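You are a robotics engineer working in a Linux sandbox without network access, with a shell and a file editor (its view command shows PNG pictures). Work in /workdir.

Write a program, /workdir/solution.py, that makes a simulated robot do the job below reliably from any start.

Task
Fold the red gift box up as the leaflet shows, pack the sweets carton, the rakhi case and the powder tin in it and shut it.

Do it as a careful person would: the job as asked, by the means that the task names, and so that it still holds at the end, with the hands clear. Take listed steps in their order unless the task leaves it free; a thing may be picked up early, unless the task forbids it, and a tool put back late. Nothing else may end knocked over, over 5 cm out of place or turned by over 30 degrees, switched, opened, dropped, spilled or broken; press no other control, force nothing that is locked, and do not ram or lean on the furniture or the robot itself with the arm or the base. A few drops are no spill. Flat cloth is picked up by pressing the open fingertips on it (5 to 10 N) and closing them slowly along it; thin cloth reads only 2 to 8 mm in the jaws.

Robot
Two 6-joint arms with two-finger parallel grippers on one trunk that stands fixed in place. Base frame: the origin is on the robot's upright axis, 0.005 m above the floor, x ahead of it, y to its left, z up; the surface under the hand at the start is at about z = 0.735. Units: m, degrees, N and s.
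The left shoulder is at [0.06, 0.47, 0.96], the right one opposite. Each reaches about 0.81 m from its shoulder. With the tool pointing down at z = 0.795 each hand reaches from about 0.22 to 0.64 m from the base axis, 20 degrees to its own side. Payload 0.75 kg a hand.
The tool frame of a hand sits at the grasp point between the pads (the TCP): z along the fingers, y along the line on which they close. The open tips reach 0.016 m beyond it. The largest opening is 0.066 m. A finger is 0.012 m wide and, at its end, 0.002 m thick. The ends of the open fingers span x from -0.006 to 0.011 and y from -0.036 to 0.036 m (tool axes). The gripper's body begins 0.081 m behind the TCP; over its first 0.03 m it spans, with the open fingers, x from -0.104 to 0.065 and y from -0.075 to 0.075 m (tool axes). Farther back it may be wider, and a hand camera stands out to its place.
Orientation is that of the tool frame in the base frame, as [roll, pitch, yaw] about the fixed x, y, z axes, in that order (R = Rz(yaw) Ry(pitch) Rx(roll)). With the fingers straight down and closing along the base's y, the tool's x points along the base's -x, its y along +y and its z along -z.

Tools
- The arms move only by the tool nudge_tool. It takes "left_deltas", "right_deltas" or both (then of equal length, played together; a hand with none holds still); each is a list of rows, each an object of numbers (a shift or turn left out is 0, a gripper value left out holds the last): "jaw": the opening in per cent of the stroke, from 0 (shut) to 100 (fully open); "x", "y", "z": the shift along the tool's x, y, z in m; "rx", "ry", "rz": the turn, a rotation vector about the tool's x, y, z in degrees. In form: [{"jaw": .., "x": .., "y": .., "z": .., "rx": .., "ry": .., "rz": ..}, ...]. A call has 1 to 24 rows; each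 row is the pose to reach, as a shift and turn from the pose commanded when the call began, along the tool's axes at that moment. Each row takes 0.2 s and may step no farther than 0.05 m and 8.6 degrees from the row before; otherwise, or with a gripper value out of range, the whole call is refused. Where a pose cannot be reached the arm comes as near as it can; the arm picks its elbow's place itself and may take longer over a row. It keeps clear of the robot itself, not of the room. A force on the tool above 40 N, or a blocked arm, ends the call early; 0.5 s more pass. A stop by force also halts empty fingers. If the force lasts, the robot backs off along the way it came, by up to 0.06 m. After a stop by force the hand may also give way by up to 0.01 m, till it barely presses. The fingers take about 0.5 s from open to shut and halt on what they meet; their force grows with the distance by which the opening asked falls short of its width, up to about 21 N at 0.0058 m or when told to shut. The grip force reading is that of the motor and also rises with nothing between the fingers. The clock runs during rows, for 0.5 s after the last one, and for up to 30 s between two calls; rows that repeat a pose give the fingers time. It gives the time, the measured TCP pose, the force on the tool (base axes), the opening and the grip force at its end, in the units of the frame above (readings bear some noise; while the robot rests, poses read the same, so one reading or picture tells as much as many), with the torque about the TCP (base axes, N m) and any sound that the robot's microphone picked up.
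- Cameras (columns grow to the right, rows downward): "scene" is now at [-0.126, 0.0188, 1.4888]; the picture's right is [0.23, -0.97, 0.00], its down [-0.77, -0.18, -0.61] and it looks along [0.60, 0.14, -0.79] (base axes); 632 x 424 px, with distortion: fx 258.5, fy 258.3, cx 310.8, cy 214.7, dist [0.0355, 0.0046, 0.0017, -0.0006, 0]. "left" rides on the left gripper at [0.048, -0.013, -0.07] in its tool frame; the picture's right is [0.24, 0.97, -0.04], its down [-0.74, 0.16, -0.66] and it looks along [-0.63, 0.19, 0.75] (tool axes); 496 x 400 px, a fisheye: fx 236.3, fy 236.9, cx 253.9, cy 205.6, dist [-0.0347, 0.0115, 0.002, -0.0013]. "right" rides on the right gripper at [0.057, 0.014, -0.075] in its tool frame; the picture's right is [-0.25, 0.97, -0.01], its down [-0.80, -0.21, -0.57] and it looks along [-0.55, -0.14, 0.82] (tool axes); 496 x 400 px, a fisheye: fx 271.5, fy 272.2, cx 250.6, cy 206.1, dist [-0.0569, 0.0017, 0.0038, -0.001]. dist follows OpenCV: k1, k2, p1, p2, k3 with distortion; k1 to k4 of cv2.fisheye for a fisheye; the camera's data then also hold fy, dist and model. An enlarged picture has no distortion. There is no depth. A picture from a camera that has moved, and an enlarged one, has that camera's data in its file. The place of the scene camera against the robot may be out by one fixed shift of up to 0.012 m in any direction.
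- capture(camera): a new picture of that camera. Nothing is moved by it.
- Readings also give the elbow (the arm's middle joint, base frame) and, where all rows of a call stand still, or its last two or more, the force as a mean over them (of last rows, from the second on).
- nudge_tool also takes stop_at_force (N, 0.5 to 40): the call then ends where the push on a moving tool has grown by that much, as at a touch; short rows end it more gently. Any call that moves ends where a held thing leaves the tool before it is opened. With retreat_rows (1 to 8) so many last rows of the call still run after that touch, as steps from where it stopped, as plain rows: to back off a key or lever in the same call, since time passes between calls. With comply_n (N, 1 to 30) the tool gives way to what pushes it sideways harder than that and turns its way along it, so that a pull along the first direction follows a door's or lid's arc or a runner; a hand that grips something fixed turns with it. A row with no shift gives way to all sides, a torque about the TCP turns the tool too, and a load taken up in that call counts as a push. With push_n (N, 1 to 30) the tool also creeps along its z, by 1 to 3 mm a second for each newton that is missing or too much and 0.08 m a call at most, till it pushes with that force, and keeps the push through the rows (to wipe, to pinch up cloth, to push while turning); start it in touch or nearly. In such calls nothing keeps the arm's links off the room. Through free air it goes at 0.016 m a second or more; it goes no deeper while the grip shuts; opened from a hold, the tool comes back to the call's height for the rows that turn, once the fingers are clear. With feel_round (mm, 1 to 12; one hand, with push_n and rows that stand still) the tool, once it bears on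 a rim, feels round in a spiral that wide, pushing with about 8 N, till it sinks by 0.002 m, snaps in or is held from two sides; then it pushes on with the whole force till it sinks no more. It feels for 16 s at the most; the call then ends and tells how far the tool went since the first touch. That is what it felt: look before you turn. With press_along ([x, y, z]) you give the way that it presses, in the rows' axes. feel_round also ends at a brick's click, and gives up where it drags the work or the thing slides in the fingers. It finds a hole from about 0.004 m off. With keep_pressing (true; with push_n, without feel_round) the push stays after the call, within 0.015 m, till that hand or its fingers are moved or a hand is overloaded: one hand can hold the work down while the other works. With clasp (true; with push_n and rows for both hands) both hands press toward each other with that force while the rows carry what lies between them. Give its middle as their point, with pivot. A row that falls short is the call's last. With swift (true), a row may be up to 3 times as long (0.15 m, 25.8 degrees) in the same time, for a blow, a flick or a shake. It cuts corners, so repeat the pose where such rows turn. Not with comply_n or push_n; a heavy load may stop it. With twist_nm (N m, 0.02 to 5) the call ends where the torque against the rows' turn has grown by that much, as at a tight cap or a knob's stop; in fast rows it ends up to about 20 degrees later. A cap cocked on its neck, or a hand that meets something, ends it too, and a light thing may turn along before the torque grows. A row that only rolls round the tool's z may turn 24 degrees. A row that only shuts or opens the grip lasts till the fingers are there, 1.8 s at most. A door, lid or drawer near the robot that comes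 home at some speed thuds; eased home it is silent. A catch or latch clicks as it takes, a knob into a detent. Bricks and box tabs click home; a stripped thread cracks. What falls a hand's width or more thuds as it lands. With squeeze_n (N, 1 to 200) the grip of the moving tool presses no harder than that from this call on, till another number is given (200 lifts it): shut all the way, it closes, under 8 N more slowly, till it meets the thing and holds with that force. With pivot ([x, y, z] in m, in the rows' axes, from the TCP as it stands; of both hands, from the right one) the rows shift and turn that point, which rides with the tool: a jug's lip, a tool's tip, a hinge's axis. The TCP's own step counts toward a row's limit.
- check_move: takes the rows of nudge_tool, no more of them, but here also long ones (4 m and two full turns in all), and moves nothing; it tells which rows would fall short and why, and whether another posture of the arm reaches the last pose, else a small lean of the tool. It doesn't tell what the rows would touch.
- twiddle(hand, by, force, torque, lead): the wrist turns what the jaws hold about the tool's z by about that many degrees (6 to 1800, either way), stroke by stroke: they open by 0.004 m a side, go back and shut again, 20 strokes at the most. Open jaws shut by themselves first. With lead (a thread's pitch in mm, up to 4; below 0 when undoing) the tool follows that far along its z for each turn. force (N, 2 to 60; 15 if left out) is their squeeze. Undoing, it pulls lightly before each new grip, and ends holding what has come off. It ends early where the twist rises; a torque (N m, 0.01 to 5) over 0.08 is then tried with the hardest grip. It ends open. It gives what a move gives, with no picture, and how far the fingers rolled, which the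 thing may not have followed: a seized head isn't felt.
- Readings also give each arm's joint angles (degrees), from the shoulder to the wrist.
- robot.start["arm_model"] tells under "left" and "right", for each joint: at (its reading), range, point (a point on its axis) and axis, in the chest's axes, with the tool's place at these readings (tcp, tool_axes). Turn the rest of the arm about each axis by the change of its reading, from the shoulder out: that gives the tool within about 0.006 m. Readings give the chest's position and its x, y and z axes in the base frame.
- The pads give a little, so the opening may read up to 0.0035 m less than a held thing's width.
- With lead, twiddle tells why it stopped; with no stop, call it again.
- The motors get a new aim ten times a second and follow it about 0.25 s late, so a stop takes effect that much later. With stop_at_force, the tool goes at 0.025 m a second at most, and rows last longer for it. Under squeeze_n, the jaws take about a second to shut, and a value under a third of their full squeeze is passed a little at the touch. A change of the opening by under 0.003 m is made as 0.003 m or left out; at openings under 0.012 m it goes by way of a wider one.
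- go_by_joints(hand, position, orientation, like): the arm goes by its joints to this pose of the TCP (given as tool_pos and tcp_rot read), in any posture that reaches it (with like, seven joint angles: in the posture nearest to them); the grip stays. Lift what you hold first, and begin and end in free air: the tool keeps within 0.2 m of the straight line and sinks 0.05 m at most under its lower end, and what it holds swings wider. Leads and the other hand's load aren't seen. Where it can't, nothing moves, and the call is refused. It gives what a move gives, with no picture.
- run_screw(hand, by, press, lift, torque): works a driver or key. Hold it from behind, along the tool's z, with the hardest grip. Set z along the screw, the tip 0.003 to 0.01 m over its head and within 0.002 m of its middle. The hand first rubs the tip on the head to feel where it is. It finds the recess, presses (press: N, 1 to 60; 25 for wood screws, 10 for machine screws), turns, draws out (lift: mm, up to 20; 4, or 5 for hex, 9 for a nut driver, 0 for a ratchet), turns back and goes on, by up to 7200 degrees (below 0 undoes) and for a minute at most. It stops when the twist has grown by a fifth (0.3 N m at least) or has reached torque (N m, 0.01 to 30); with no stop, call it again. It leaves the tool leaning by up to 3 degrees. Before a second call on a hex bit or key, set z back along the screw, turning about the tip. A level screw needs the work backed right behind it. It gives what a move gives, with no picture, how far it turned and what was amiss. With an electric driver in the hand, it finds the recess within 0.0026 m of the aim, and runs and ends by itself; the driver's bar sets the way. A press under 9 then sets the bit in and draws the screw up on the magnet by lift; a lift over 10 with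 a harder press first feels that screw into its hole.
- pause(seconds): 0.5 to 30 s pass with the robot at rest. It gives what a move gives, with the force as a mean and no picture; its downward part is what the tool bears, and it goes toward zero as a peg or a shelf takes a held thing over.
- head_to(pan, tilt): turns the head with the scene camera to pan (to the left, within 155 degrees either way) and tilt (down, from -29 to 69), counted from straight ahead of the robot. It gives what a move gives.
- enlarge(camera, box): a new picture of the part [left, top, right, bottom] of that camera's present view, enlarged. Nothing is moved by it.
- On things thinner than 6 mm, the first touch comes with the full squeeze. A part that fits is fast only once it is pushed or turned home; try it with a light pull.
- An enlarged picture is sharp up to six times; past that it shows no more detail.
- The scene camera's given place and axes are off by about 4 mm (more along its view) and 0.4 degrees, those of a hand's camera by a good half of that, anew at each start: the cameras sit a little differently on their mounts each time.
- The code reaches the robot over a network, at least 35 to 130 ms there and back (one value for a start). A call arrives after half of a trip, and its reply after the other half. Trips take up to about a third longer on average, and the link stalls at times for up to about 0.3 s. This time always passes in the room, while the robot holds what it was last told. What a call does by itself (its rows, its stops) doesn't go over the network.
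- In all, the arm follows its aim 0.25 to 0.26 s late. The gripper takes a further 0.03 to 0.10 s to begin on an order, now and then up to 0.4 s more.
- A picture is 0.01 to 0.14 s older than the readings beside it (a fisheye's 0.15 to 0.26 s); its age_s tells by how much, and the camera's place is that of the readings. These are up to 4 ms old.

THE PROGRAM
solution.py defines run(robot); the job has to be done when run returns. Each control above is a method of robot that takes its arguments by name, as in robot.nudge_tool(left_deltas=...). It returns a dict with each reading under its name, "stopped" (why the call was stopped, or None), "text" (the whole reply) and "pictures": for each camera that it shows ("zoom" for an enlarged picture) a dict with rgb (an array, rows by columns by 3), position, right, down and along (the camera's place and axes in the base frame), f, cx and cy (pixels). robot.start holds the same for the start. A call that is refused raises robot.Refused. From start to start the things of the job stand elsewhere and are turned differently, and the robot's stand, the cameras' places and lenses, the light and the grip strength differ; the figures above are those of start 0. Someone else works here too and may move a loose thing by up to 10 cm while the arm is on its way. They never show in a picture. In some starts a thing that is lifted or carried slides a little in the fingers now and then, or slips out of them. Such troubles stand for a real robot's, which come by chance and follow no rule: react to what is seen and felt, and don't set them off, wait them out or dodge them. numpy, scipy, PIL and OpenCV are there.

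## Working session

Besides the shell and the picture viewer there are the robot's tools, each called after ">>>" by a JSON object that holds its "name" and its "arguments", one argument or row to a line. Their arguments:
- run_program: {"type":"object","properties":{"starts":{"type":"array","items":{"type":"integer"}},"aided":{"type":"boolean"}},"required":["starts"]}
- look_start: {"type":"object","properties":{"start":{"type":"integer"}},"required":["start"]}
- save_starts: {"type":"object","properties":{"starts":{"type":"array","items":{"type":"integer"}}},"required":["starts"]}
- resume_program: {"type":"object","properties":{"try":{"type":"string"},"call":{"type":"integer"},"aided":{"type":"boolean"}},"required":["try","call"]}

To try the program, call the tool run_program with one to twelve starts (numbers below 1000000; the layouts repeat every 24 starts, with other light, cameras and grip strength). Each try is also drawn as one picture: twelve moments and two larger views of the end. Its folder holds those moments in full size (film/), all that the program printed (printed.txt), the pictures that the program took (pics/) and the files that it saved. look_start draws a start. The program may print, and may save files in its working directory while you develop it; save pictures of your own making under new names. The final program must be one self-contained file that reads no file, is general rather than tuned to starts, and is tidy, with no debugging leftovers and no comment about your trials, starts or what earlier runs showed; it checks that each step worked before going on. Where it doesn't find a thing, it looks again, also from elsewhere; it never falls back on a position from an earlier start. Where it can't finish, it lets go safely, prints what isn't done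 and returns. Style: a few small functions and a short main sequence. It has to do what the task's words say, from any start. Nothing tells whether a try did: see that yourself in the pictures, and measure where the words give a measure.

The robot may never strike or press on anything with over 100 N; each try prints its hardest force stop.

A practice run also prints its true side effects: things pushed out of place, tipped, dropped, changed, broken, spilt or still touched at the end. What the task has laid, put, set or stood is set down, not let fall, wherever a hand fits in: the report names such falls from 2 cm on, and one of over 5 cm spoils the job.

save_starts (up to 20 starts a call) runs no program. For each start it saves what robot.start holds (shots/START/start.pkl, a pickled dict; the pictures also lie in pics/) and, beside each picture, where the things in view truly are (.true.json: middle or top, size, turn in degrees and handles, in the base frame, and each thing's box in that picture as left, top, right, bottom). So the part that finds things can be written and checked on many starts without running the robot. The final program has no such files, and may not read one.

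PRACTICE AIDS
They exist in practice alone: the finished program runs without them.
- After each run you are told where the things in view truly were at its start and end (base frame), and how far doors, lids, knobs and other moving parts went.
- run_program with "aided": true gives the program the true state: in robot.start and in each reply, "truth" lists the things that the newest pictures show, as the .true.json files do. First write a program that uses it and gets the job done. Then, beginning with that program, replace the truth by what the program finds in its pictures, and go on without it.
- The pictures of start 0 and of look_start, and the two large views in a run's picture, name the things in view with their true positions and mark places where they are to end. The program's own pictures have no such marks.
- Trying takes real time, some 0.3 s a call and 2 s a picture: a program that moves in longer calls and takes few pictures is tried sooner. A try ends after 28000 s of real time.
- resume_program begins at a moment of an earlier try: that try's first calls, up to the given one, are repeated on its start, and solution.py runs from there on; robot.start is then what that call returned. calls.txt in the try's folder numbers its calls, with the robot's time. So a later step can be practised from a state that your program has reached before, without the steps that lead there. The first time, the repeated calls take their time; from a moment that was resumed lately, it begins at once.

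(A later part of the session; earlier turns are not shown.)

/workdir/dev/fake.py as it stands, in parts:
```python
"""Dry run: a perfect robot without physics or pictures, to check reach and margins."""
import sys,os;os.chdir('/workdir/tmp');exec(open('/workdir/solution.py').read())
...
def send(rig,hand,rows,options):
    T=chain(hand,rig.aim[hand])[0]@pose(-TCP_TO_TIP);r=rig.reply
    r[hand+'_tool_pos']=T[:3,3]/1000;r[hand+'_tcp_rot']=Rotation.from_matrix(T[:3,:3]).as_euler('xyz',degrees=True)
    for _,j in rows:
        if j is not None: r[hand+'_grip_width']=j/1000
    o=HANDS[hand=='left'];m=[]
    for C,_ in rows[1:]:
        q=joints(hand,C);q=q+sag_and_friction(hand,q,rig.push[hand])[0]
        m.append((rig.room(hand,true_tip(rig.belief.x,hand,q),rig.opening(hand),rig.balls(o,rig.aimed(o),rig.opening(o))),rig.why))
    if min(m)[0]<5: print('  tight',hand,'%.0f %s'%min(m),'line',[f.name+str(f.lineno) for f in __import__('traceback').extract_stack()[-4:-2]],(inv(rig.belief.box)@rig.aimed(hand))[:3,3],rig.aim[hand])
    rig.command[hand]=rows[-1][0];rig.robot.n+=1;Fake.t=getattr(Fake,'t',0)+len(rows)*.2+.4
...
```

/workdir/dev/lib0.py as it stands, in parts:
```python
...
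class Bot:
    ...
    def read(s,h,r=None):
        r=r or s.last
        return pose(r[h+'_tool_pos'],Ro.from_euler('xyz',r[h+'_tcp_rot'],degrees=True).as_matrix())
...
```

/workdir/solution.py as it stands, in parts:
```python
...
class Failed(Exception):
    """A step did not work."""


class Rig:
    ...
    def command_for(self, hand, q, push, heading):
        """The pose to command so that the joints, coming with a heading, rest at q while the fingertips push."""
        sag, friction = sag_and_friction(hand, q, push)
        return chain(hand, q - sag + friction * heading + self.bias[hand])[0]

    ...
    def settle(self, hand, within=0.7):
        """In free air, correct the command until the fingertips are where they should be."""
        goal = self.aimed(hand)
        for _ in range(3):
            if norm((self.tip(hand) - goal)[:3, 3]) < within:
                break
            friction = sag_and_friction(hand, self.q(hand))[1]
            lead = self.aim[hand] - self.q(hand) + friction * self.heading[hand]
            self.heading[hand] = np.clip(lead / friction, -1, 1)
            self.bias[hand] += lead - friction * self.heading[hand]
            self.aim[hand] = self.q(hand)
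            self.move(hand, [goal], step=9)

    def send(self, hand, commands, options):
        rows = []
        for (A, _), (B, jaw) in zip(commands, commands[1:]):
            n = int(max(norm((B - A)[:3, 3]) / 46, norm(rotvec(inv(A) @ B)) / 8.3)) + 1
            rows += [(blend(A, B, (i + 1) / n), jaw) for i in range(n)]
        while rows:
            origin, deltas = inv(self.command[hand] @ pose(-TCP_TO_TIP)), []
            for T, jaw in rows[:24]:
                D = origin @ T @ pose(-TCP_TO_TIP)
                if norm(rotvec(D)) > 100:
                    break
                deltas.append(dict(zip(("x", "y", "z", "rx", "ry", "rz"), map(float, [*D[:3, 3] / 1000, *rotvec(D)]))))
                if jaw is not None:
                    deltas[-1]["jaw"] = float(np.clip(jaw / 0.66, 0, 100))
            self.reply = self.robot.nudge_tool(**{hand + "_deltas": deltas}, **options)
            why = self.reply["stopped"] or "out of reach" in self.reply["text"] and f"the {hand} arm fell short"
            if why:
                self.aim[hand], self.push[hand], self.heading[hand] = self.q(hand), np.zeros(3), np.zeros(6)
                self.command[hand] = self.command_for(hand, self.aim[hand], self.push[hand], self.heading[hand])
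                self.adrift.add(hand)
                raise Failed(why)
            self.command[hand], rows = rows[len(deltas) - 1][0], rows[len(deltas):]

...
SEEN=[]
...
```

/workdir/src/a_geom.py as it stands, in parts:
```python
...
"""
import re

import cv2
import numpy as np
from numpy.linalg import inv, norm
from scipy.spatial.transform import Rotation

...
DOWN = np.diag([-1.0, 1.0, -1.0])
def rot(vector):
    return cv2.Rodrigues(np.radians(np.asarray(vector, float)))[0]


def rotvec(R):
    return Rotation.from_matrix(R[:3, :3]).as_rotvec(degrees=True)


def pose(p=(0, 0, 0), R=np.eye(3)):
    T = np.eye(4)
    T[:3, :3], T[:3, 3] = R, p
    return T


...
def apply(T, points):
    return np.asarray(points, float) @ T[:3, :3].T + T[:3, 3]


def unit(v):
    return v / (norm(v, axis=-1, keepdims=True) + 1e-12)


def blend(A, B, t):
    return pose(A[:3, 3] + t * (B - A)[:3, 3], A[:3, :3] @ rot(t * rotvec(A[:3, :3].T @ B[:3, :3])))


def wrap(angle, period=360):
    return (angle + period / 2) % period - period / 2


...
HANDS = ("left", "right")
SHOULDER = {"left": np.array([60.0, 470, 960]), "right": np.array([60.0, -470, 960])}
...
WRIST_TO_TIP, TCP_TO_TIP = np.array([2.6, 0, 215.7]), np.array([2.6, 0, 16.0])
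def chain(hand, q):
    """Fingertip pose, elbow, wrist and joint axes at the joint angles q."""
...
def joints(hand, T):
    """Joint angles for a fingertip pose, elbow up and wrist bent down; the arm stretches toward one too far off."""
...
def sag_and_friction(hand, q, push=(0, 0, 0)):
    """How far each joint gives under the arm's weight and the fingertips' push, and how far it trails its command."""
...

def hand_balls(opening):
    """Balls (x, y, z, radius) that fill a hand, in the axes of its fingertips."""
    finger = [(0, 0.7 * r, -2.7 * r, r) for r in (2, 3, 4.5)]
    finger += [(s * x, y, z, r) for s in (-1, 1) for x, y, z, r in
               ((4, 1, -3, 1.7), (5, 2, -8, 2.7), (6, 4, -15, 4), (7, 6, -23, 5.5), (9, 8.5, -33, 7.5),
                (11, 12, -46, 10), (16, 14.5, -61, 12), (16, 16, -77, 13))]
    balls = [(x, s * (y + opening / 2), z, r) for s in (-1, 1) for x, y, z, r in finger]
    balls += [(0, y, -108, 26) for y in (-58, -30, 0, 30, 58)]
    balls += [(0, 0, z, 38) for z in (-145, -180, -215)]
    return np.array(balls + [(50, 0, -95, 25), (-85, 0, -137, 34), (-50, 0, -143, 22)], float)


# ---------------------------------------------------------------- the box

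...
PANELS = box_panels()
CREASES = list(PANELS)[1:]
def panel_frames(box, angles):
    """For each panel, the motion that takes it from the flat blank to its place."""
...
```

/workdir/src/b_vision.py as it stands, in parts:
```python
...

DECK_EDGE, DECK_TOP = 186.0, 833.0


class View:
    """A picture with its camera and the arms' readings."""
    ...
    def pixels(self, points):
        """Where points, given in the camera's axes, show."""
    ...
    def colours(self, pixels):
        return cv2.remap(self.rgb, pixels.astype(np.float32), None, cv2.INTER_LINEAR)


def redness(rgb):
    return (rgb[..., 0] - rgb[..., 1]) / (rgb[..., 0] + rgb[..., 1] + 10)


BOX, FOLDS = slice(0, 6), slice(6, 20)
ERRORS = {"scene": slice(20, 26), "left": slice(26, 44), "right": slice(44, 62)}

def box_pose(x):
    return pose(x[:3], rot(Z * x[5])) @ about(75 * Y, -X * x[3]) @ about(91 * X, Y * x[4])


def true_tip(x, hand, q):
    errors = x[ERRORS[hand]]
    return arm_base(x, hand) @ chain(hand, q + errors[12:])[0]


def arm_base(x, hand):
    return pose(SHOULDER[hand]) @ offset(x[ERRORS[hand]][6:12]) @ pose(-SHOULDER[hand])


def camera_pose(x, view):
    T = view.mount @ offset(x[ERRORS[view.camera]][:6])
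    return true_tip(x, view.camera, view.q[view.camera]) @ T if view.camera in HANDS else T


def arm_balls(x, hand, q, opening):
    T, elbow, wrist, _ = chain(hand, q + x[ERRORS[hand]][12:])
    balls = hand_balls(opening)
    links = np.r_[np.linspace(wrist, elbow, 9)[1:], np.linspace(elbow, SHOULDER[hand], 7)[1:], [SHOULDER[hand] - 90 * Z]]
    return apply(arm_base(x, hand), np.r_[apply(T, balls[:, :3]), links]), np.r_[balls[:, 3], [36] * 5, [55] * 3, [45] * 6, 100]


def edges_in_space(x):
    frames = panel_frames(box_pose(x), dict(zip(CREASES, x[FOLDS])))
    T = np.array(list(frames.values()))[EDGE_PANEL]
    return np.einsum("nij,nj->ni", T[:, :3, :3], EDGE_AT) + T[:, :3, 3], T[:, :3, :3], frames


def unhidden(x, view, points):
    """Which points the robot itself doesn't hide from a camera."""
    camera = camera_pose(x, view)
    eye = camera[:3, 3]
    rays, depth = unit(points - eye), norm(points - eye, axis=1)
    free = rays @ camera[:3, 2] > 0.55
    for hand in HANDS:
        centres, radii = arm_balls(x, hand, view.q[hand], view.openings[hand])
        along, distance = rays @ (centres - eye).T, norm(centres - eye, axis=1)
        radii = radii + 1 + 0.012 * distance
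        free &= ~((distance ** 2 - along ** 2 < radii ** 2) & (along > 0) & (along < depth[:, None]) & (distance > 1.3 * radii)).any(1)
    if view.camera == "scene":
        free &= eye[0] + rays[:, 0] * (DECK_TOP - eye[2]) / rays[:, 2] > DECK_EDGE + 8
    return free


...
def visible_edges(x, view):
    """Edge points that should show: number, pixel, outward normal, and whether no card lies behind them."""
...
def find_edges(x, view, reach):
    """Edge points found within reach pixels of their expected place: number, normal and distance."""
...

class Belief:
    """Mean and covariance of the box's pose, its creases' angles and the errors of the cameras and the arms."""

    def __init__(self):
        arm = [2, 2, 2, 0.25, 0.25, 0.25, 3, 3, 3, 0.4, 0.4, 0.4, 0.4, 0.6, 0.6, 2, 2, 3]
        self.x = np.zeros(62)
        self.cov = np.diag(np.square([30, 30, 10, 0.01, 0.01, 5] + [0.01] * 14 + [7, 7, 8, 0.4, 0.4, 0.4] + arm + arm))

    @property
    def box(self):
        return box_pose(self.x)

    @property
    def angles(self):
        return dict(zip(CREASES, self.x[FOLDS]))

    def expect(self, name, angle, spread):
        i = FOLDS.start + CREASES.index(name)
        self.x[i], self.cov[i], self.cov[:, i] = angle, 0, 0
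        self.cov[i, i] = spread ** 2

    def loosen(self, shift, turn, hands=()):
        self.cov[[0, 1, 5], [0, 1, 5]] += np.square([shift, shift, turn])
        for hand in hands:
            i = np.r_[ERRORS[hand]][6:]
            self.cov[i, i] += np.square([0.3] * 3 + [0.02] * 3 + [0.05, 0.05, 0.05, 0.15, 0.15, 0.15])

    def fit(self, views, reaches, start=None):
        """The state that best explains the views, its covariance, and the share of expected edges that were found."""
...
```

```bash
cd /workdir && mkdir -p old && cp -r src dev old/ && python3 - <<'E'
s=open('src/a_geom.py').read()
a=s.index('def hand_balls');b=s.index('# ---------------------------------------------------------------- the box')
s=s[:a]+'''def hand_balls():
    """Balls (x, y, z, radius, side of the jaw) that fill a shut hand, in the axes of its fingertips."""
    finger = [(0, 0.7 * r, -2.7 * r, r) for r in (2, 3, 4.5)]
    finger += [(s * x, y, z, r) for s in (-1, 1) for x, y, z, r in
               ((4, 1, -3, 1.7), (5, 2, -8, 2.7), (6, 4, -15, 4), (7, 6, -23, 5.5), (9, 8.5, -33, 7.5),
                (11, 12, -46, 10), (16, 14.5, -61, 12), (16, 16, -77, 13))]
    balls = [(x, side * y, z, r, side) for side in (-1, 1) for x, y, z, r in finger]
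    balls += [(0, y, -108, 26, 0) for y in (-58, -30, 0, 30, 58)]
    balls += [(0, 0, z, 38, 0) for z in (-145, -180, -215)]
    return np.array(balls + [(50, 0, -95, 25, 0), (-85, 0, -137, 34, 0), (-50, 0, -143, 22, 0)], float)


HAND_BALLS = hand_balls()


def arm_balls(hand, q, opening):
    """Centres and radii of balls that fill an arm."""
    T, elbow, wrist, _ = chain(hand, q)
    links = np.r_[np.linspace(wrist, elbow, 9)[1:], np.linspace(elbow, SHOULDER[hand], 7)[1:], [SHOULDER[hand] - 90 * Z]]
    return (np.r_[apply(T, HAND_BALLS[:, :3] + HAND_BALLS[:, 4:] * Y * opening / 2), links],
            np.r_[HAND_BALLS[:, 3], [36] * 5, [55] * 3, [45] * 6, 100])


'''+s[b:]
s=s.replace("import re\n\n","from itertools import product\n\n").replace("from scipy.spatial","from scipy.optimize import minimize\nfrom scipy.spatial")
open('src/a_geom.py','w').write(s)

s=open('src/b_vision.py').read()
a=s.index('def arm_balls');b=s.index('def edges_in_space')
s=s[:a]+s[b:]
s=s.replace("        centres, radii = arm_balls(x, hand, view.q[hand], view.openings[hand])\n","        centres, radii = arm_balls(hand, joints(hand, true_tip(x, hand, view.q[hand])), view.openings[hand])\n")
s=s.replace('''BOX, FOLDS = slice(0, 6), slice(6, 20)''','''STATE = ["x", "y", "z", "pitch", "roll", "yaw"] + CREASES
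BOX, FOLDS = slice(0, 6), slice(6, 20)''')
s=s.replace('''def box_pose(x):
''','''def box_pose(x):
    """The box may be pitched up on its front edge or rolled up on its far edge."""
''')
s=s.replace('''def edges_in_space(x):''','''def colours_at(x, view, points):
    return view.colours(view.pixels(apply(inv(camera_pose(x, view)), points)))


def grid(xs, ys, z=0.0):
    return np.stack(np.broadcast_arrays(np.asarray(xs, float)[:, None], ys, z), -1)


def edges_in_space(x):''')
s=s.replace('''class Belief:''','''def evidence(x, views):
    """How well the views bear a state out: edges that show count for it, edges that are missing against it."""
    return sum(len(found) - 0.45 * len(expected) for found, _, _, expected in (find_edges(x, view, 4) for view in views))


def locate(x, view, turns, reach):
    """The state with the box moved and turned to where its silhouette best covers red."""
    eye, half, cell = camera_pose(x, view)[:3, 3], 380, 4
    steps = np.arange(-half - reach, half + reach, cell)
    red = np.clip(redness(colours_at(x, view, x[:3] + grid(steps, steps))), 0.1, 0.4)
    matches = []
    for turn in turns:
        mask = np.zeros((2 * half // cell,) * 2, np.float32)
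        for name, T in panel_frames(box_pose(x) @ pose(R=rot(Z * turn)), dict(zip(CREASES, x[FOLDS]))).items():
            rays = apply(T, PANELS[name][1]) - eye
            shadow = eye + rays * (x[2] - eye[2]) / rays[:, 2:] - x[:3]
            cv2.fillConvexPoly(mask, np.round((shadow[:, 1::-1] + half) / cell).astype(np.int32), 1)
        band = cv2.dilate(mask, np.ones((11, 11))) - mask
        _, score, _, (j, i) = cv2.minMaxLoc(cv2.matchTemplate(red, mask / mask.sum() - band / band.sum(), cv2.TM_CCORR))
        matches.append((score, i * cell - reach, j * cell - reach, turn))
    moved = x.copy()
    moved[[0, 1, 5]] += max(matches)[1:]
    return moved


class Belief:''')
s=s.replace('''        self.x = np.zeros(62)
''','''        self.x = np.r_[450, 0, 735, np.zeros(59)]
''')
s=s.replace('''        return box_pose(self.x)

''','''        return pose(self.x[:3], rot(Z * self.x[5]))

    @property
    def frames(self):
        return panel_frames(box_pose(self.x), self.angles)

''')
s=s.replace("i = FOLDS.start + CREASES.index(name)","i = STATE.index(name)")
s=s.rstrip()+'''

    def update(self, views, doubts=()):
        """Take in new views, trying every angle for the creases in doubt; returns the share of edges found."""
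        start = self.fit(views[:1], (30, 15, 8, 4))[0]
        x, cov, share = self.fit(views, (24, 16, 10, 5, 3, 2), start)
        for name in doubts:
            i = STATE.index(name)
            best = max((np.r_[x[:i], angle, x[i + 1:]] for angle in [x[i], *range(-3, 130, 3)]), key=lambda y: evidence(y, views))
            if abs(best[i] - x[i]) > 4 and evidence(best, views) > evidence(x, views) + 3:
                self.expect(name, best[i], 3)
                x, cov, share = self.fit(views, (8, 5, 3, 2), best)
        if share > SEEN:
            self.x, self.cov = x, cov
        return share


'''
s=s.replace("DECK_EDGE, DECK_TOP = 186.0, 833.0","DECK_EDGE, DECK_TOP = 186.0, 833.0\nSEEN = 0.5")
open('src/b_vision.py','w').write(s)
E
cat > src/c_motion.py <<'E'
# ---------------------------------------------------------------- moving

class Failed(Exception):
    """A step did not work."""


def require(condition, complaint):
    if not condition:
        raise Failed(complaint)


class Block:
    """A cuboid that stands on its frame's origin."""

    def __init__(self, frame, size):
        self.frame, self.size = frame, np.array(size, float)

    def distance(self, points, axes=3):
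        """Signed distance from points; with two axes, that from its footprint."""
        gaps = (abs((points - self.frame[:3, 3]) @ self.frame[:3, :3] - Z * self.size / 2) - self.size / 2)[..., :axes]
        return norm(np.maximum(gaps, 0), axis=-1) + np.minimum(gaps.max(-1), 0)


DECK = Block(pose([DECK_EDGE - 500, 0, 0]), [1000, 3000, DECK_TOP])
PLENTY = 25


def attitude(azimuth, lean, roll=0):
    """Fingers pointing down, leaning so that they point toward an azimuth, rolled about their length."""
    return rot(Z * azimuth) @ rot(-Y * lean) @ rot(Z * roll) @ DOWN


def bearing(v):
    return np.degrees(np.arctan2(v[1], v[0]))


def shortfall(margins):
    return (np.maximum(PLENTY - np.asarray(margins), 0) ** 3).sum()


PARK = {"left": pose([250, 560, 1020], attitude(20, 0)), "right": pose([250, -600, 1020], attitude(-20, 0))}


class Rig:
    """The robot, with its arms' sag, friction and calibration errors made up for, and what it knows of the table."""

    def __init__(self, robot):
        self.robot, self.reply, self.belief = robot, robot.start, Belief()
        self.wide, self.blocks = None, {}
        self.command, self.aim, self.heading, self.push, self.bias = {}, {}, {}, {}, {}
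        for hand in HANDS:
            self.restart(hand, self.reading(hand))

    def restart(self, hand, command):
        self.command[hand], self.aim[hand] = command, self.q(hand)
        self.heading[hand], self.push[hand], self.bias[hand] = np.zeros(6), np.zeros(3), np.zeros(6)

    def reading(self, hand):
        R = Rotation.from_euler("xyz", self.reply[hand + "_tcp_rot"], degrees=True).as_matrix()
        return pose(1000 * np.array(self.reply[hand + "_tool_pos"]), R) @ pose(TCP_TO_TIP)

    def q(self, hand):
        return joints(hand, self.reading(hand))

    def tip(self, hand):
        return true_tip(self.belief.x, hand, self.q(hand))

    def aimed(self, hand):
        return true_tip(self.belief.x, hand, self.aim[hand])

    def opening(self, hand):
        return 1000 * self.reply[hand + "_grip_width"]

    def solve(self, hand, T):
        return joints(hand, inv(arm_base(self.belief.x, hand)) @ T) - self.belief.x[ERRORS[hand]][12:]

    def view(self, camera, window=None):
        reply = self.robot.enlarge(camera=camera, box=window) if window else self.robot.capture(camera=camera)
        picture = reply["pictures"]["zoom" if window else camera]
        return View(camera, picture, {h: self.q(h) for h in HANDS}, {h: self.opening(h) for h in HANDS})

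    def close_up(self, point, half):
        """An enlarged picture from the head around a point."""
        u, v = self.wide.pixels(apply(inv(camera_pose(self.belief.x, self.wide)), point))
        height, width = self.wide.rgb.shape[:2]
        u, v = int(np.clip(u, 1.5 * half, width - 1.5 * half)), int(np.clip(v, half, height - half))
        return self.view("scene", [u - 3 * half // 2, v - half, u + 3 * half // 2, v + half])

    def overview(self):
        return self.close_up(apply(self.belief.box, (0, -55, 25)), 64)

    def look(self, *hands, doubts=(), shift=4):
        """Update the belief from the head and some hands, searching for the box if need be; returns how far it has moved."""
        belief, before = self.belief, self.belief.box
        views = [self.overview()] + [self.view(hand) for hand in hands]
        belief.loosen(shift, shift / 2, hands)
        if belief.update(views, doubts) <= SEEN:
            belief.x = locate(belief.x, self.view("scene"), range(-45, 46, 3), 160)
            belief.loosen(10, 4)
            require(belief.update([self.overview()] + views[1:], doubts) > SEEN, "the box doesn't look as it should")
        return norm(apply(belief.box, PANELS["floor"][1]) - apply(before, PANELS["floor"][1]), axis=1).max()

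    def body(self, hand, T=None, opening=66):
        return arm_balls(hand, joints(hand, self.aimed(hand) if T is None else T), opening)

    def margins(self, hand, T, opening=66, other=None):
        """The margins that a pose leaves to the joints' ends, the deck, the table, the things on it and the other arm."""
        q = joints(hand, T)
        centres, radii = (part[:-7] for part in arm_balls(hand, q, opening))
        bulky = radii > 20
        margins = [(q[2] - 32) * 1.5, (68 - q[1]) * 5, (170 - q[2]) * 3, min(q[4] - 14, 122 - q[4]) * 2, 166 - abs(q[[3, 5]]).max(),
                   3 * (605 - norm(apply(T, -WRIST_TO_TIP) - SHOULDER[hand])), (centres[:, 2] - radii)[bulky].min() - self.belief.x[2] - 5,
                   (DECK.distance(centres) - radii).min()]
        margins += [(block.distance(centres[bulky]) - radii[bulky]).min() for block in self.blocks.values()]
        if other:
            margins.append((norm(centres[:, None] - other[0], axis=2) - radii[:, None] - other[1]).min() - 8)
        return margins

    def cramp(self, hand, poses, opening=66, other=None):
        return shortfall(np.min([self.margins(hand, T, opening, other) for T in poses], axis=0))

    def roomiest(self, hand, ways, poses, opening=66, other=None):
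        """Of some ways, the one whose poses leave the most room; the first of those that leave plenty."""
        return min(ways, key=lambda way: self.cramp(hand, poses(way), opening, other))

    def wait(self, seconds):
        self.reply = self.robot.pause(seconds=seconds)

    def command_for(self, hand, q, push, heading):
        """The pose to command so that the joints, coming with a heading, rest at q while the fingertips push."""
        sag, friction = sag_and_friction(hand, q, push)
        return chain(hand, q - sag + friction * heading + self.bias[hand])[0]

    def stages(self, hand, path, step, jaws):
        """A path, with an opening at each pose, cut into short steps."""
        stages = [(self.aimed(hand), self.opening(hand))]
        for T, jaw in zip(path, jaws):
            start, opening = stages[-1]
            n = max(norm((T - start)[:3, 3]) / step, norm(rotvec(inv(start) @ T)) / min(7, 1.2 * step),
                    abs(self.solve(hand, T) - self.solve(hand, start)).max() / 10)
            stages += [(blend(start, T, t), opening + t * (jaw - opening)) for t in np.linspace(0, 1, int(n - 1e-6) + 2)[1:]]
        return stages[1:]

    def rows(self, hand, path, step, jaw=None, push=(0, 0, 0)):
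        """The commands that take the fingertips along a path and then push with a force.

        jaw is the opening to take at once, or a list of openings to pass through, one for each pose."""
        stages = [(T, opening if np.ndim(jaw) else jaw, self.push[hand] if norm(push) else push)
                  for T, opening in self.stages(hand, path, step, jaw if np.ndim(jaw) else [0] * len(path))]
        commands = [(self.command[hand], None)]
        for T, opening, force in stages + [(*stages[-1][:2], push)] * (not np.allclose(stages[-1][2], push)):
            before, q = (self.aim[hand], self.push[hand]), self.solve(hand, T)
            strain = sag_and_friction(hand, q, before[1])[0] - sag_and_friction(hand, q, force)[0]
            heading = np.clip(self.heading[hand] + (q - before[0] + strain) / 0.06, -1, 1)
            if step < 10 and norm((self.command_for(hand, *before, heading) - commands[-1][0])[:3, 3]) > 4:
                commands.append((self.command_for(hand, *before, heading), None))
            commands.append((self.command_for(hand, q, force, heading), opening))
            self.aim[hand], self.push[hand], self.heading[hand] = q, np.array(force, float), heading
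        rows = []
        for (A, _), (B, opening) in zip(commands, commands[1:]):
            n = int(max(norm((B - A)[:3, 3]) / 46, norm(rotvec(inv(A) @ B)) / 8.3)) + 1
            rows += [(blend(A, B, (i + 1) / n), opening) for i in range(n)]
        return rows

    def send(self, rows, **options):
        """Play each hand's rows; the hands' lists are of one length."""
        while any(rows.values()):
            shifts = {hand: [inv(self.command[hand] @ pose(-TCP_TO_TIP)) @ T @ pose(-TCP_TO_TIP) for T, _ in rows[hand][:24]]
                      for hand in rows}
            n = min(np.argmax([norm(rotvec(D)) > 100 for D in part] + [True]) for part in shifts.values())
            deltas = {hand + "_deltas": [delta(D, jaw) for D, (_, jaw) in zip(shifts[hand][:n], rows[hand])] for hand in rows}
            self.reply = self.robot.nudge_tool(**deltas, **options)
            trouble = self.reply["stopped"] or "out of reach" in self.reply["text"] and "an arm fell short"
            for hand in rows:
                self.command[hand], rows[hand] = rows[hand][n - 1][0], rows[hand][n:]
                if trouble:
                    self.restart(hand, self.command_for(hand, self.q(hand), np.zeros(3), 0))
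            require(not trouble, trouble)

    def move(self, hand, *path, step=25.0, jaw=None, push=(0, 0, 0), rest=0, **options):
        rows = self.rows(hand, path, step, jaw, push)
        self.send({hand: rows + rows[-1:] * rest}, **options)

    def move_both(self, left, right, step):
        rows = {"left": self.rows("left", left, step), "right": self.rows("right", right, step)}
        n = max(map(len, rows.values()))
        self.send({hand: [part[i * len(part) // n] for i in range(n)] for hand, part in rows.items()})

    def grip(self, hand, opening, force=25, rest=3):
        """Open or shut the jaws where they are; returns the opening."""
        self.send({hand: [(self.command[hand], opening)] * rest}, squeeze_n=force)
        return self.opening(hand)

    def clear_height(self):
        """Above this height the fingertips pass over the box and the gifts."""
        return max(edges_in_space(self.belief.x)[0][:, 2].max() + 35, self.belief.x[2] + 75)

    def travel(self, hand, T, **options):
        """Go up, across and down to a pose, turning the way that the joints allow."""
        start, end = (pose(Z * max(0, self.clear_height() - P[2, 3])) @ P for P in (self.aimed(hand), T))
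        first, last = joints(hand, start), joints(hand, end)
        across = [pose((start + t * (end - start))[:3, 3], chain(hand, first + t * (last - first))[0][:3, :3])
                  for t in np.linspace(0, 1, int(abs(last - first).max() / 30) + 2)]
        self.move(hand, *across, T, step=40, **options)

    def settle(self, hand, within=0.7):
        """In free air, correct the command until the fingertips are where they should be."""
        goal = self.aimed(hand)
        for _ in range(3):
            if norm((self.tip(hand) - goal)[:3, 3]) < within:
                break
            friction = sag_and_friction(hand, self.q(hand))[1]
            lead = self.aim[hand] - self.q(hand) + friction * self.heading[hand]
            self.heading[hand] = np.clip(lead / friction, -1, 1)
            self.bias[hand] += lead - friction * self.heading[hand]
            self.aim[hand] = self.q(hand)
            self.move(hand, goal, step=9)

    def home(self, hand):
        """Go by the joints to the parking place, which also makes the commanded pose known."""
        T = PARK[hand]
        self.reply = self.robot.go_by_joints(hand=hand, position=(apply(T, -TCP_TO_TIP) / 1000).tolist(),
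                                             orientation=Rotation.from_matrix(T[:3, :3]).as_euler("xyz", degrees=True).tolist(),
                                             like=np.insert(joints(hand, T), 2, 0).tolist())
        self.restart(hand, T)


def delta(D, jaw):
    row = dict(zip(("x", "y", "z", "rx", "ry", "rz"), map(float, [*D[:3, 3] / 1000, *rotvec(D)])))
    return row if jaw is None else row | {"jaw": float(np.clip(jaw / 0.66, 0, 100))}


E
cat > src/d_survey.py <<'E'
# ---------------------------------------------------------------- getting to know the table

LOOKOUTS = {"right": [((0, -60, 150), 0, 0, -45), ((20, 30, 90), 0, 0, -125), ((0, -30, 70), 80, 30, -165), ((20, -150, 80), 0, 0, -20),
                      ((0, -200, 110), 60, 45, -80), ((-30, -30, 70), -90, 30, 150), ((0, 20, 70), 0, 0, 125), ((0, -60, 60), 0, 25, 0)],
            "left": [((-20, 140, 150), 0, 15, 40), ((-30, 120, 90), 0, 15, 110), ((-30, 100, 70), 50, 35, 10), ((0, 80, 70), 0, 25, 0),
                     ((-50, 100, 80), -45, 45, 40), ((-30, 120, 90), 0, 15, -100)]}


def find_blank(rig):
    """Park the arms and find the flat blank from the head."""
    for hand in HANDS:
        rig.home(hand)
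    for pan in (-5, -30, 20):
        rig.reply, rig.belief = rig.robot.head_to(pan=pan, tilt=54), Belief()
        rig.wide = rig.view("scene")
        rig.belief.x = locate(rig.belief.x, rig.wide, range(-180, 180, 4), 500)
        if rig.belief.update([rig.overview()]) > SEEN:
            return
    raise Failed("the flat box isn't in sight")


def lookout(rig, hand, point, turn, lean, roll):
    """A pose over the blank, drawn toward the arm's own ground as far as need be."""
    point = apply(rig.belief.box, point)
    inward = unit((SHOULDER[hand] - point) * [1, 1, 0])
    poses = [pose(point + inward * nearer + X * aside, attitude(bearing(-inward) + turn, lean, roll * share))
             for nearer, aside, share in product(range(0, 200, 30), (0, 40, -40), (1, 0.8))]
    return min(poses, key=lambda T: rig.cramp(hand, [T]) + 30 * norm(T[:3, 3] - point))


def calibrate(rig, hand):
    """Learn an arm's errors from its camera's pictures of the flat blank."""
    belief, running = rig.belief, Belief()
    running.x, running.cov, views = belief.x, belief.cov, []
    for spot in LOOKOUTS[hand]:
        rig.travel(hand, lookout(rig, hand, *spot), jaw=66, rest=2)
        view = rig.view(hand)
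        x, cov, share = running.fit([view], (40, 30, 20, 10, 5, 3));log('  cal',hand,'%.2f'%share,len(find_edges(x,view,3)[0]))
        if share > SEEN:
            running.x, running.cov = x, cov
            views.append(view)
    rig.travel(hand, PARK[hand])
    index, _, miss, expected = find_edges(belief.x, rig.overview(), 3)
    require((abs(miss) < 1).sum() > SEEN * len(expected), "the box was moved")
    require(len(views) > 3, f"the {hand} hand's camera doesn't see the box")
    belief.x, belief.cov, _ = belief.fit(views, (4, 3, 2), running.x)


E
rm src/d_fold.py
cat > dev/devtools.py <<'E'
import pickle,time,traceback
np.set_printoptions(precision=1,suppress=True,linewidth=200)
TN={'front wall':'front','wall top':'rim','inner wall':'inner','back wall':'back','lid':'lid','lid flap':'flap'}
for a,b in(('left','far'),('right','near')):
    for c,d in(('side','side'),('front ear','front ear'),('back ear','back ear'),('lid wing','wing')): TN[a+' '+c]=b+' '+d
def log(*a):
    with open('log.txt','a') as f: print(*a,file=f)
def truth_of(r):
    A={TN[t['name'][13:]]:t['now'] for t in r.get('truth',[]) if t['name'][13:] in TN}
    b=[t for t in r.get('truth',[]) if t['name']=='red gift box']
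    return A,(b and (*[round(1000*c) for c in b[0]['centre']],round(wrap(b[0]['yaw']+180)),b[0]['tilt']))
def overlay(x,v):
    im=np.ascontiguousarray(v.data['rgb'][...,::-1]);i,px,n,o=visible_edges(x,v)
    for p,k in zip(px,o): im[int(round(p[1])),int(round(p[0]))]=(255,0,0) if k else (0,255,0)
    return im
class Spy:
    def __init__(s,r): s.r=r;s.start=r.start;s.Refused=r.Refused;s.last=r.start;s.n=0
    def __getattr__(s,k):
        def f(**a):
            s.n+=1;s.last=r=getattr(s.r,k)(**a)
            for l in r['text'].split('\n'):
                if any(w in l for w in('sound','heard','click','thud','short','stopp','microph')): log('  !!',s.n,l[:160])
            return r
        return f
def slim(v): return {k:w for k,w in v.__dict__.items() if k!='rgb'}
def fat(d): return View(d['camera'],d['data'],d['q'],d['openings'])
def save(rig,tag=''):
    d={k:v for k,v in rig.__dict__.items() if k not in('robot','belief','wide','blocks','reply')}
    pickle.dump(d|{'x':rig.belief.x,'cov':rig.belief.cov,'w':rig.wide and slim(rig.wide),'b':{k:(b.frame,b.size) for k,b in rig.blocks.items()}},open('state%d.pkl'%rig.robot.n,'wb'));log('== saved',rig.robot.n,tag,'t=%.0f'%rig.reply['time_s'])
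def load(robot,path):
    rig=Rig(Spy(robot));d=pickle.load(open(path,'rb'));rig.belief.x=d.pop('x');rig.belief.cov=d.pop('cov');rig.wide=fat(d.pop('w'));rig.blocks={k:Block(*b) for k,b in d.pop('b',{}).items()};rig.__dict__.update(d)
    rig.robot.n=int(path.split('state')[-1][:-4]);return rig
def fing(rig,h='right'):
    T=inv(rig.belief.box)@rig.tip(h);j=rig.opening(h);p=apply(T,[(0,j/2,0),(0,-j/2,0)])
    return '%s %s w%.1f F%.1f %s'%(p[0],p[1],j,rig.reply[h+'_grasp_force'],np.round(rig.reply[h+'_force']).astype(int))
def tr(rig,tag,cam,*names):
    rig.overview() if cam=='scene' else rig.view(cam)
    A,b=truth_of(rig.robot.last);log(rig.robot.n,tag,{k:v for k,v in A.items() if any(n in k for n in names)},b)
_look,_view,_update=Rig.look,Rig.view,Belief.update
TRUTHS,SHARES,LAST=[],[],{}
def view2(rig,*a):
    v=_view(rig,*a);v.truth=rig.robot.last.get('truth',[]);v.x=rig.belief.x.copy();v.cov=rig.belief.cov.astype('f4');TRUTHS.append(truth_of(rig.robot.last))
    d=slim(v);d['data']=dict(d['data'],rgb=cv2.imencode('.png',d['data']['rgb'])[1]);pickle.dump(d,open('v%03d.pkl'%rig.robot.n,'wb'));return v
def update2(b,*a):
    s=_update(b,*a);SHARES.append(round(float(s),2));return s
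def look2(rig,*cams,**k):
    TRUTHS.clear();SHARES.clear();bel=rig.belief
    try: return _look(rig,*cams,**k)
    finally:
        A={};b=None
        for a,bb in TRUTHS: A.update(a);b=bb or b
        show=[n for n,v in bel.angles.items() if abs(v-LAST.get(n,0))>3 or abs(A.get(n,v)-v)>4];LAST.update({n:bel.angles[n] for n in show})
        log('   look',rig.robot.n,*SHARES,bel.x[[0,1,5]],b or '',' '.join('%s %.0f/%s'%(n,bel.angles[n],A.get(n,'?')) for n in show))
Rig.look,Rig.view,Belief.update=look2,view2,update2
E
cat > dev/e1.py <<'E'
def run(robot):
    rig=Rig(Spy(robot));t=time.process_time();find_blank(rig);log(SHARES,rig.belief.x[:6],TRUTHS[-1][1],time.process_time()-t)
    for h in HANDS[::-1]: calibrate(rig,h)
    log(rig.belief.x[:6],time.process_time()-t);save(rig)
    T={t['name']:t for t in rig.wide.truth};c=np.array(T['rakhi case']['centre'])*1000
    rig.close_up(c,64);rig.close_up([620,rig.belief.x[1]-60,800],100)
    for n in('sweets carton','rakhi case','powder tin'):
        c=np.array(T[n]['centre'])*1000;rig.close_up(c,36)
    for n in('sweets carton','powder tin'):
        c=np.array(T[n]['centre'])*1000
        h,P=min([(h,pose(c,attitude(bearing(c-SHOULDER[h]),l))@pose(-70*Z)) for h in HANDS for l in(0,20,35)],key=lambda o:rig.cramp(o[0],[o[1]]))
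        rig.travel(h,P,rest=2);rig.view(h);rig.travel(h,PARK[h])
E
./mk dev/e1.py; df -h /workdir | tail -1; du -sh runs
```

```text
/dev/vda        252G  2.3G   79G   3% /
947M	runs
```

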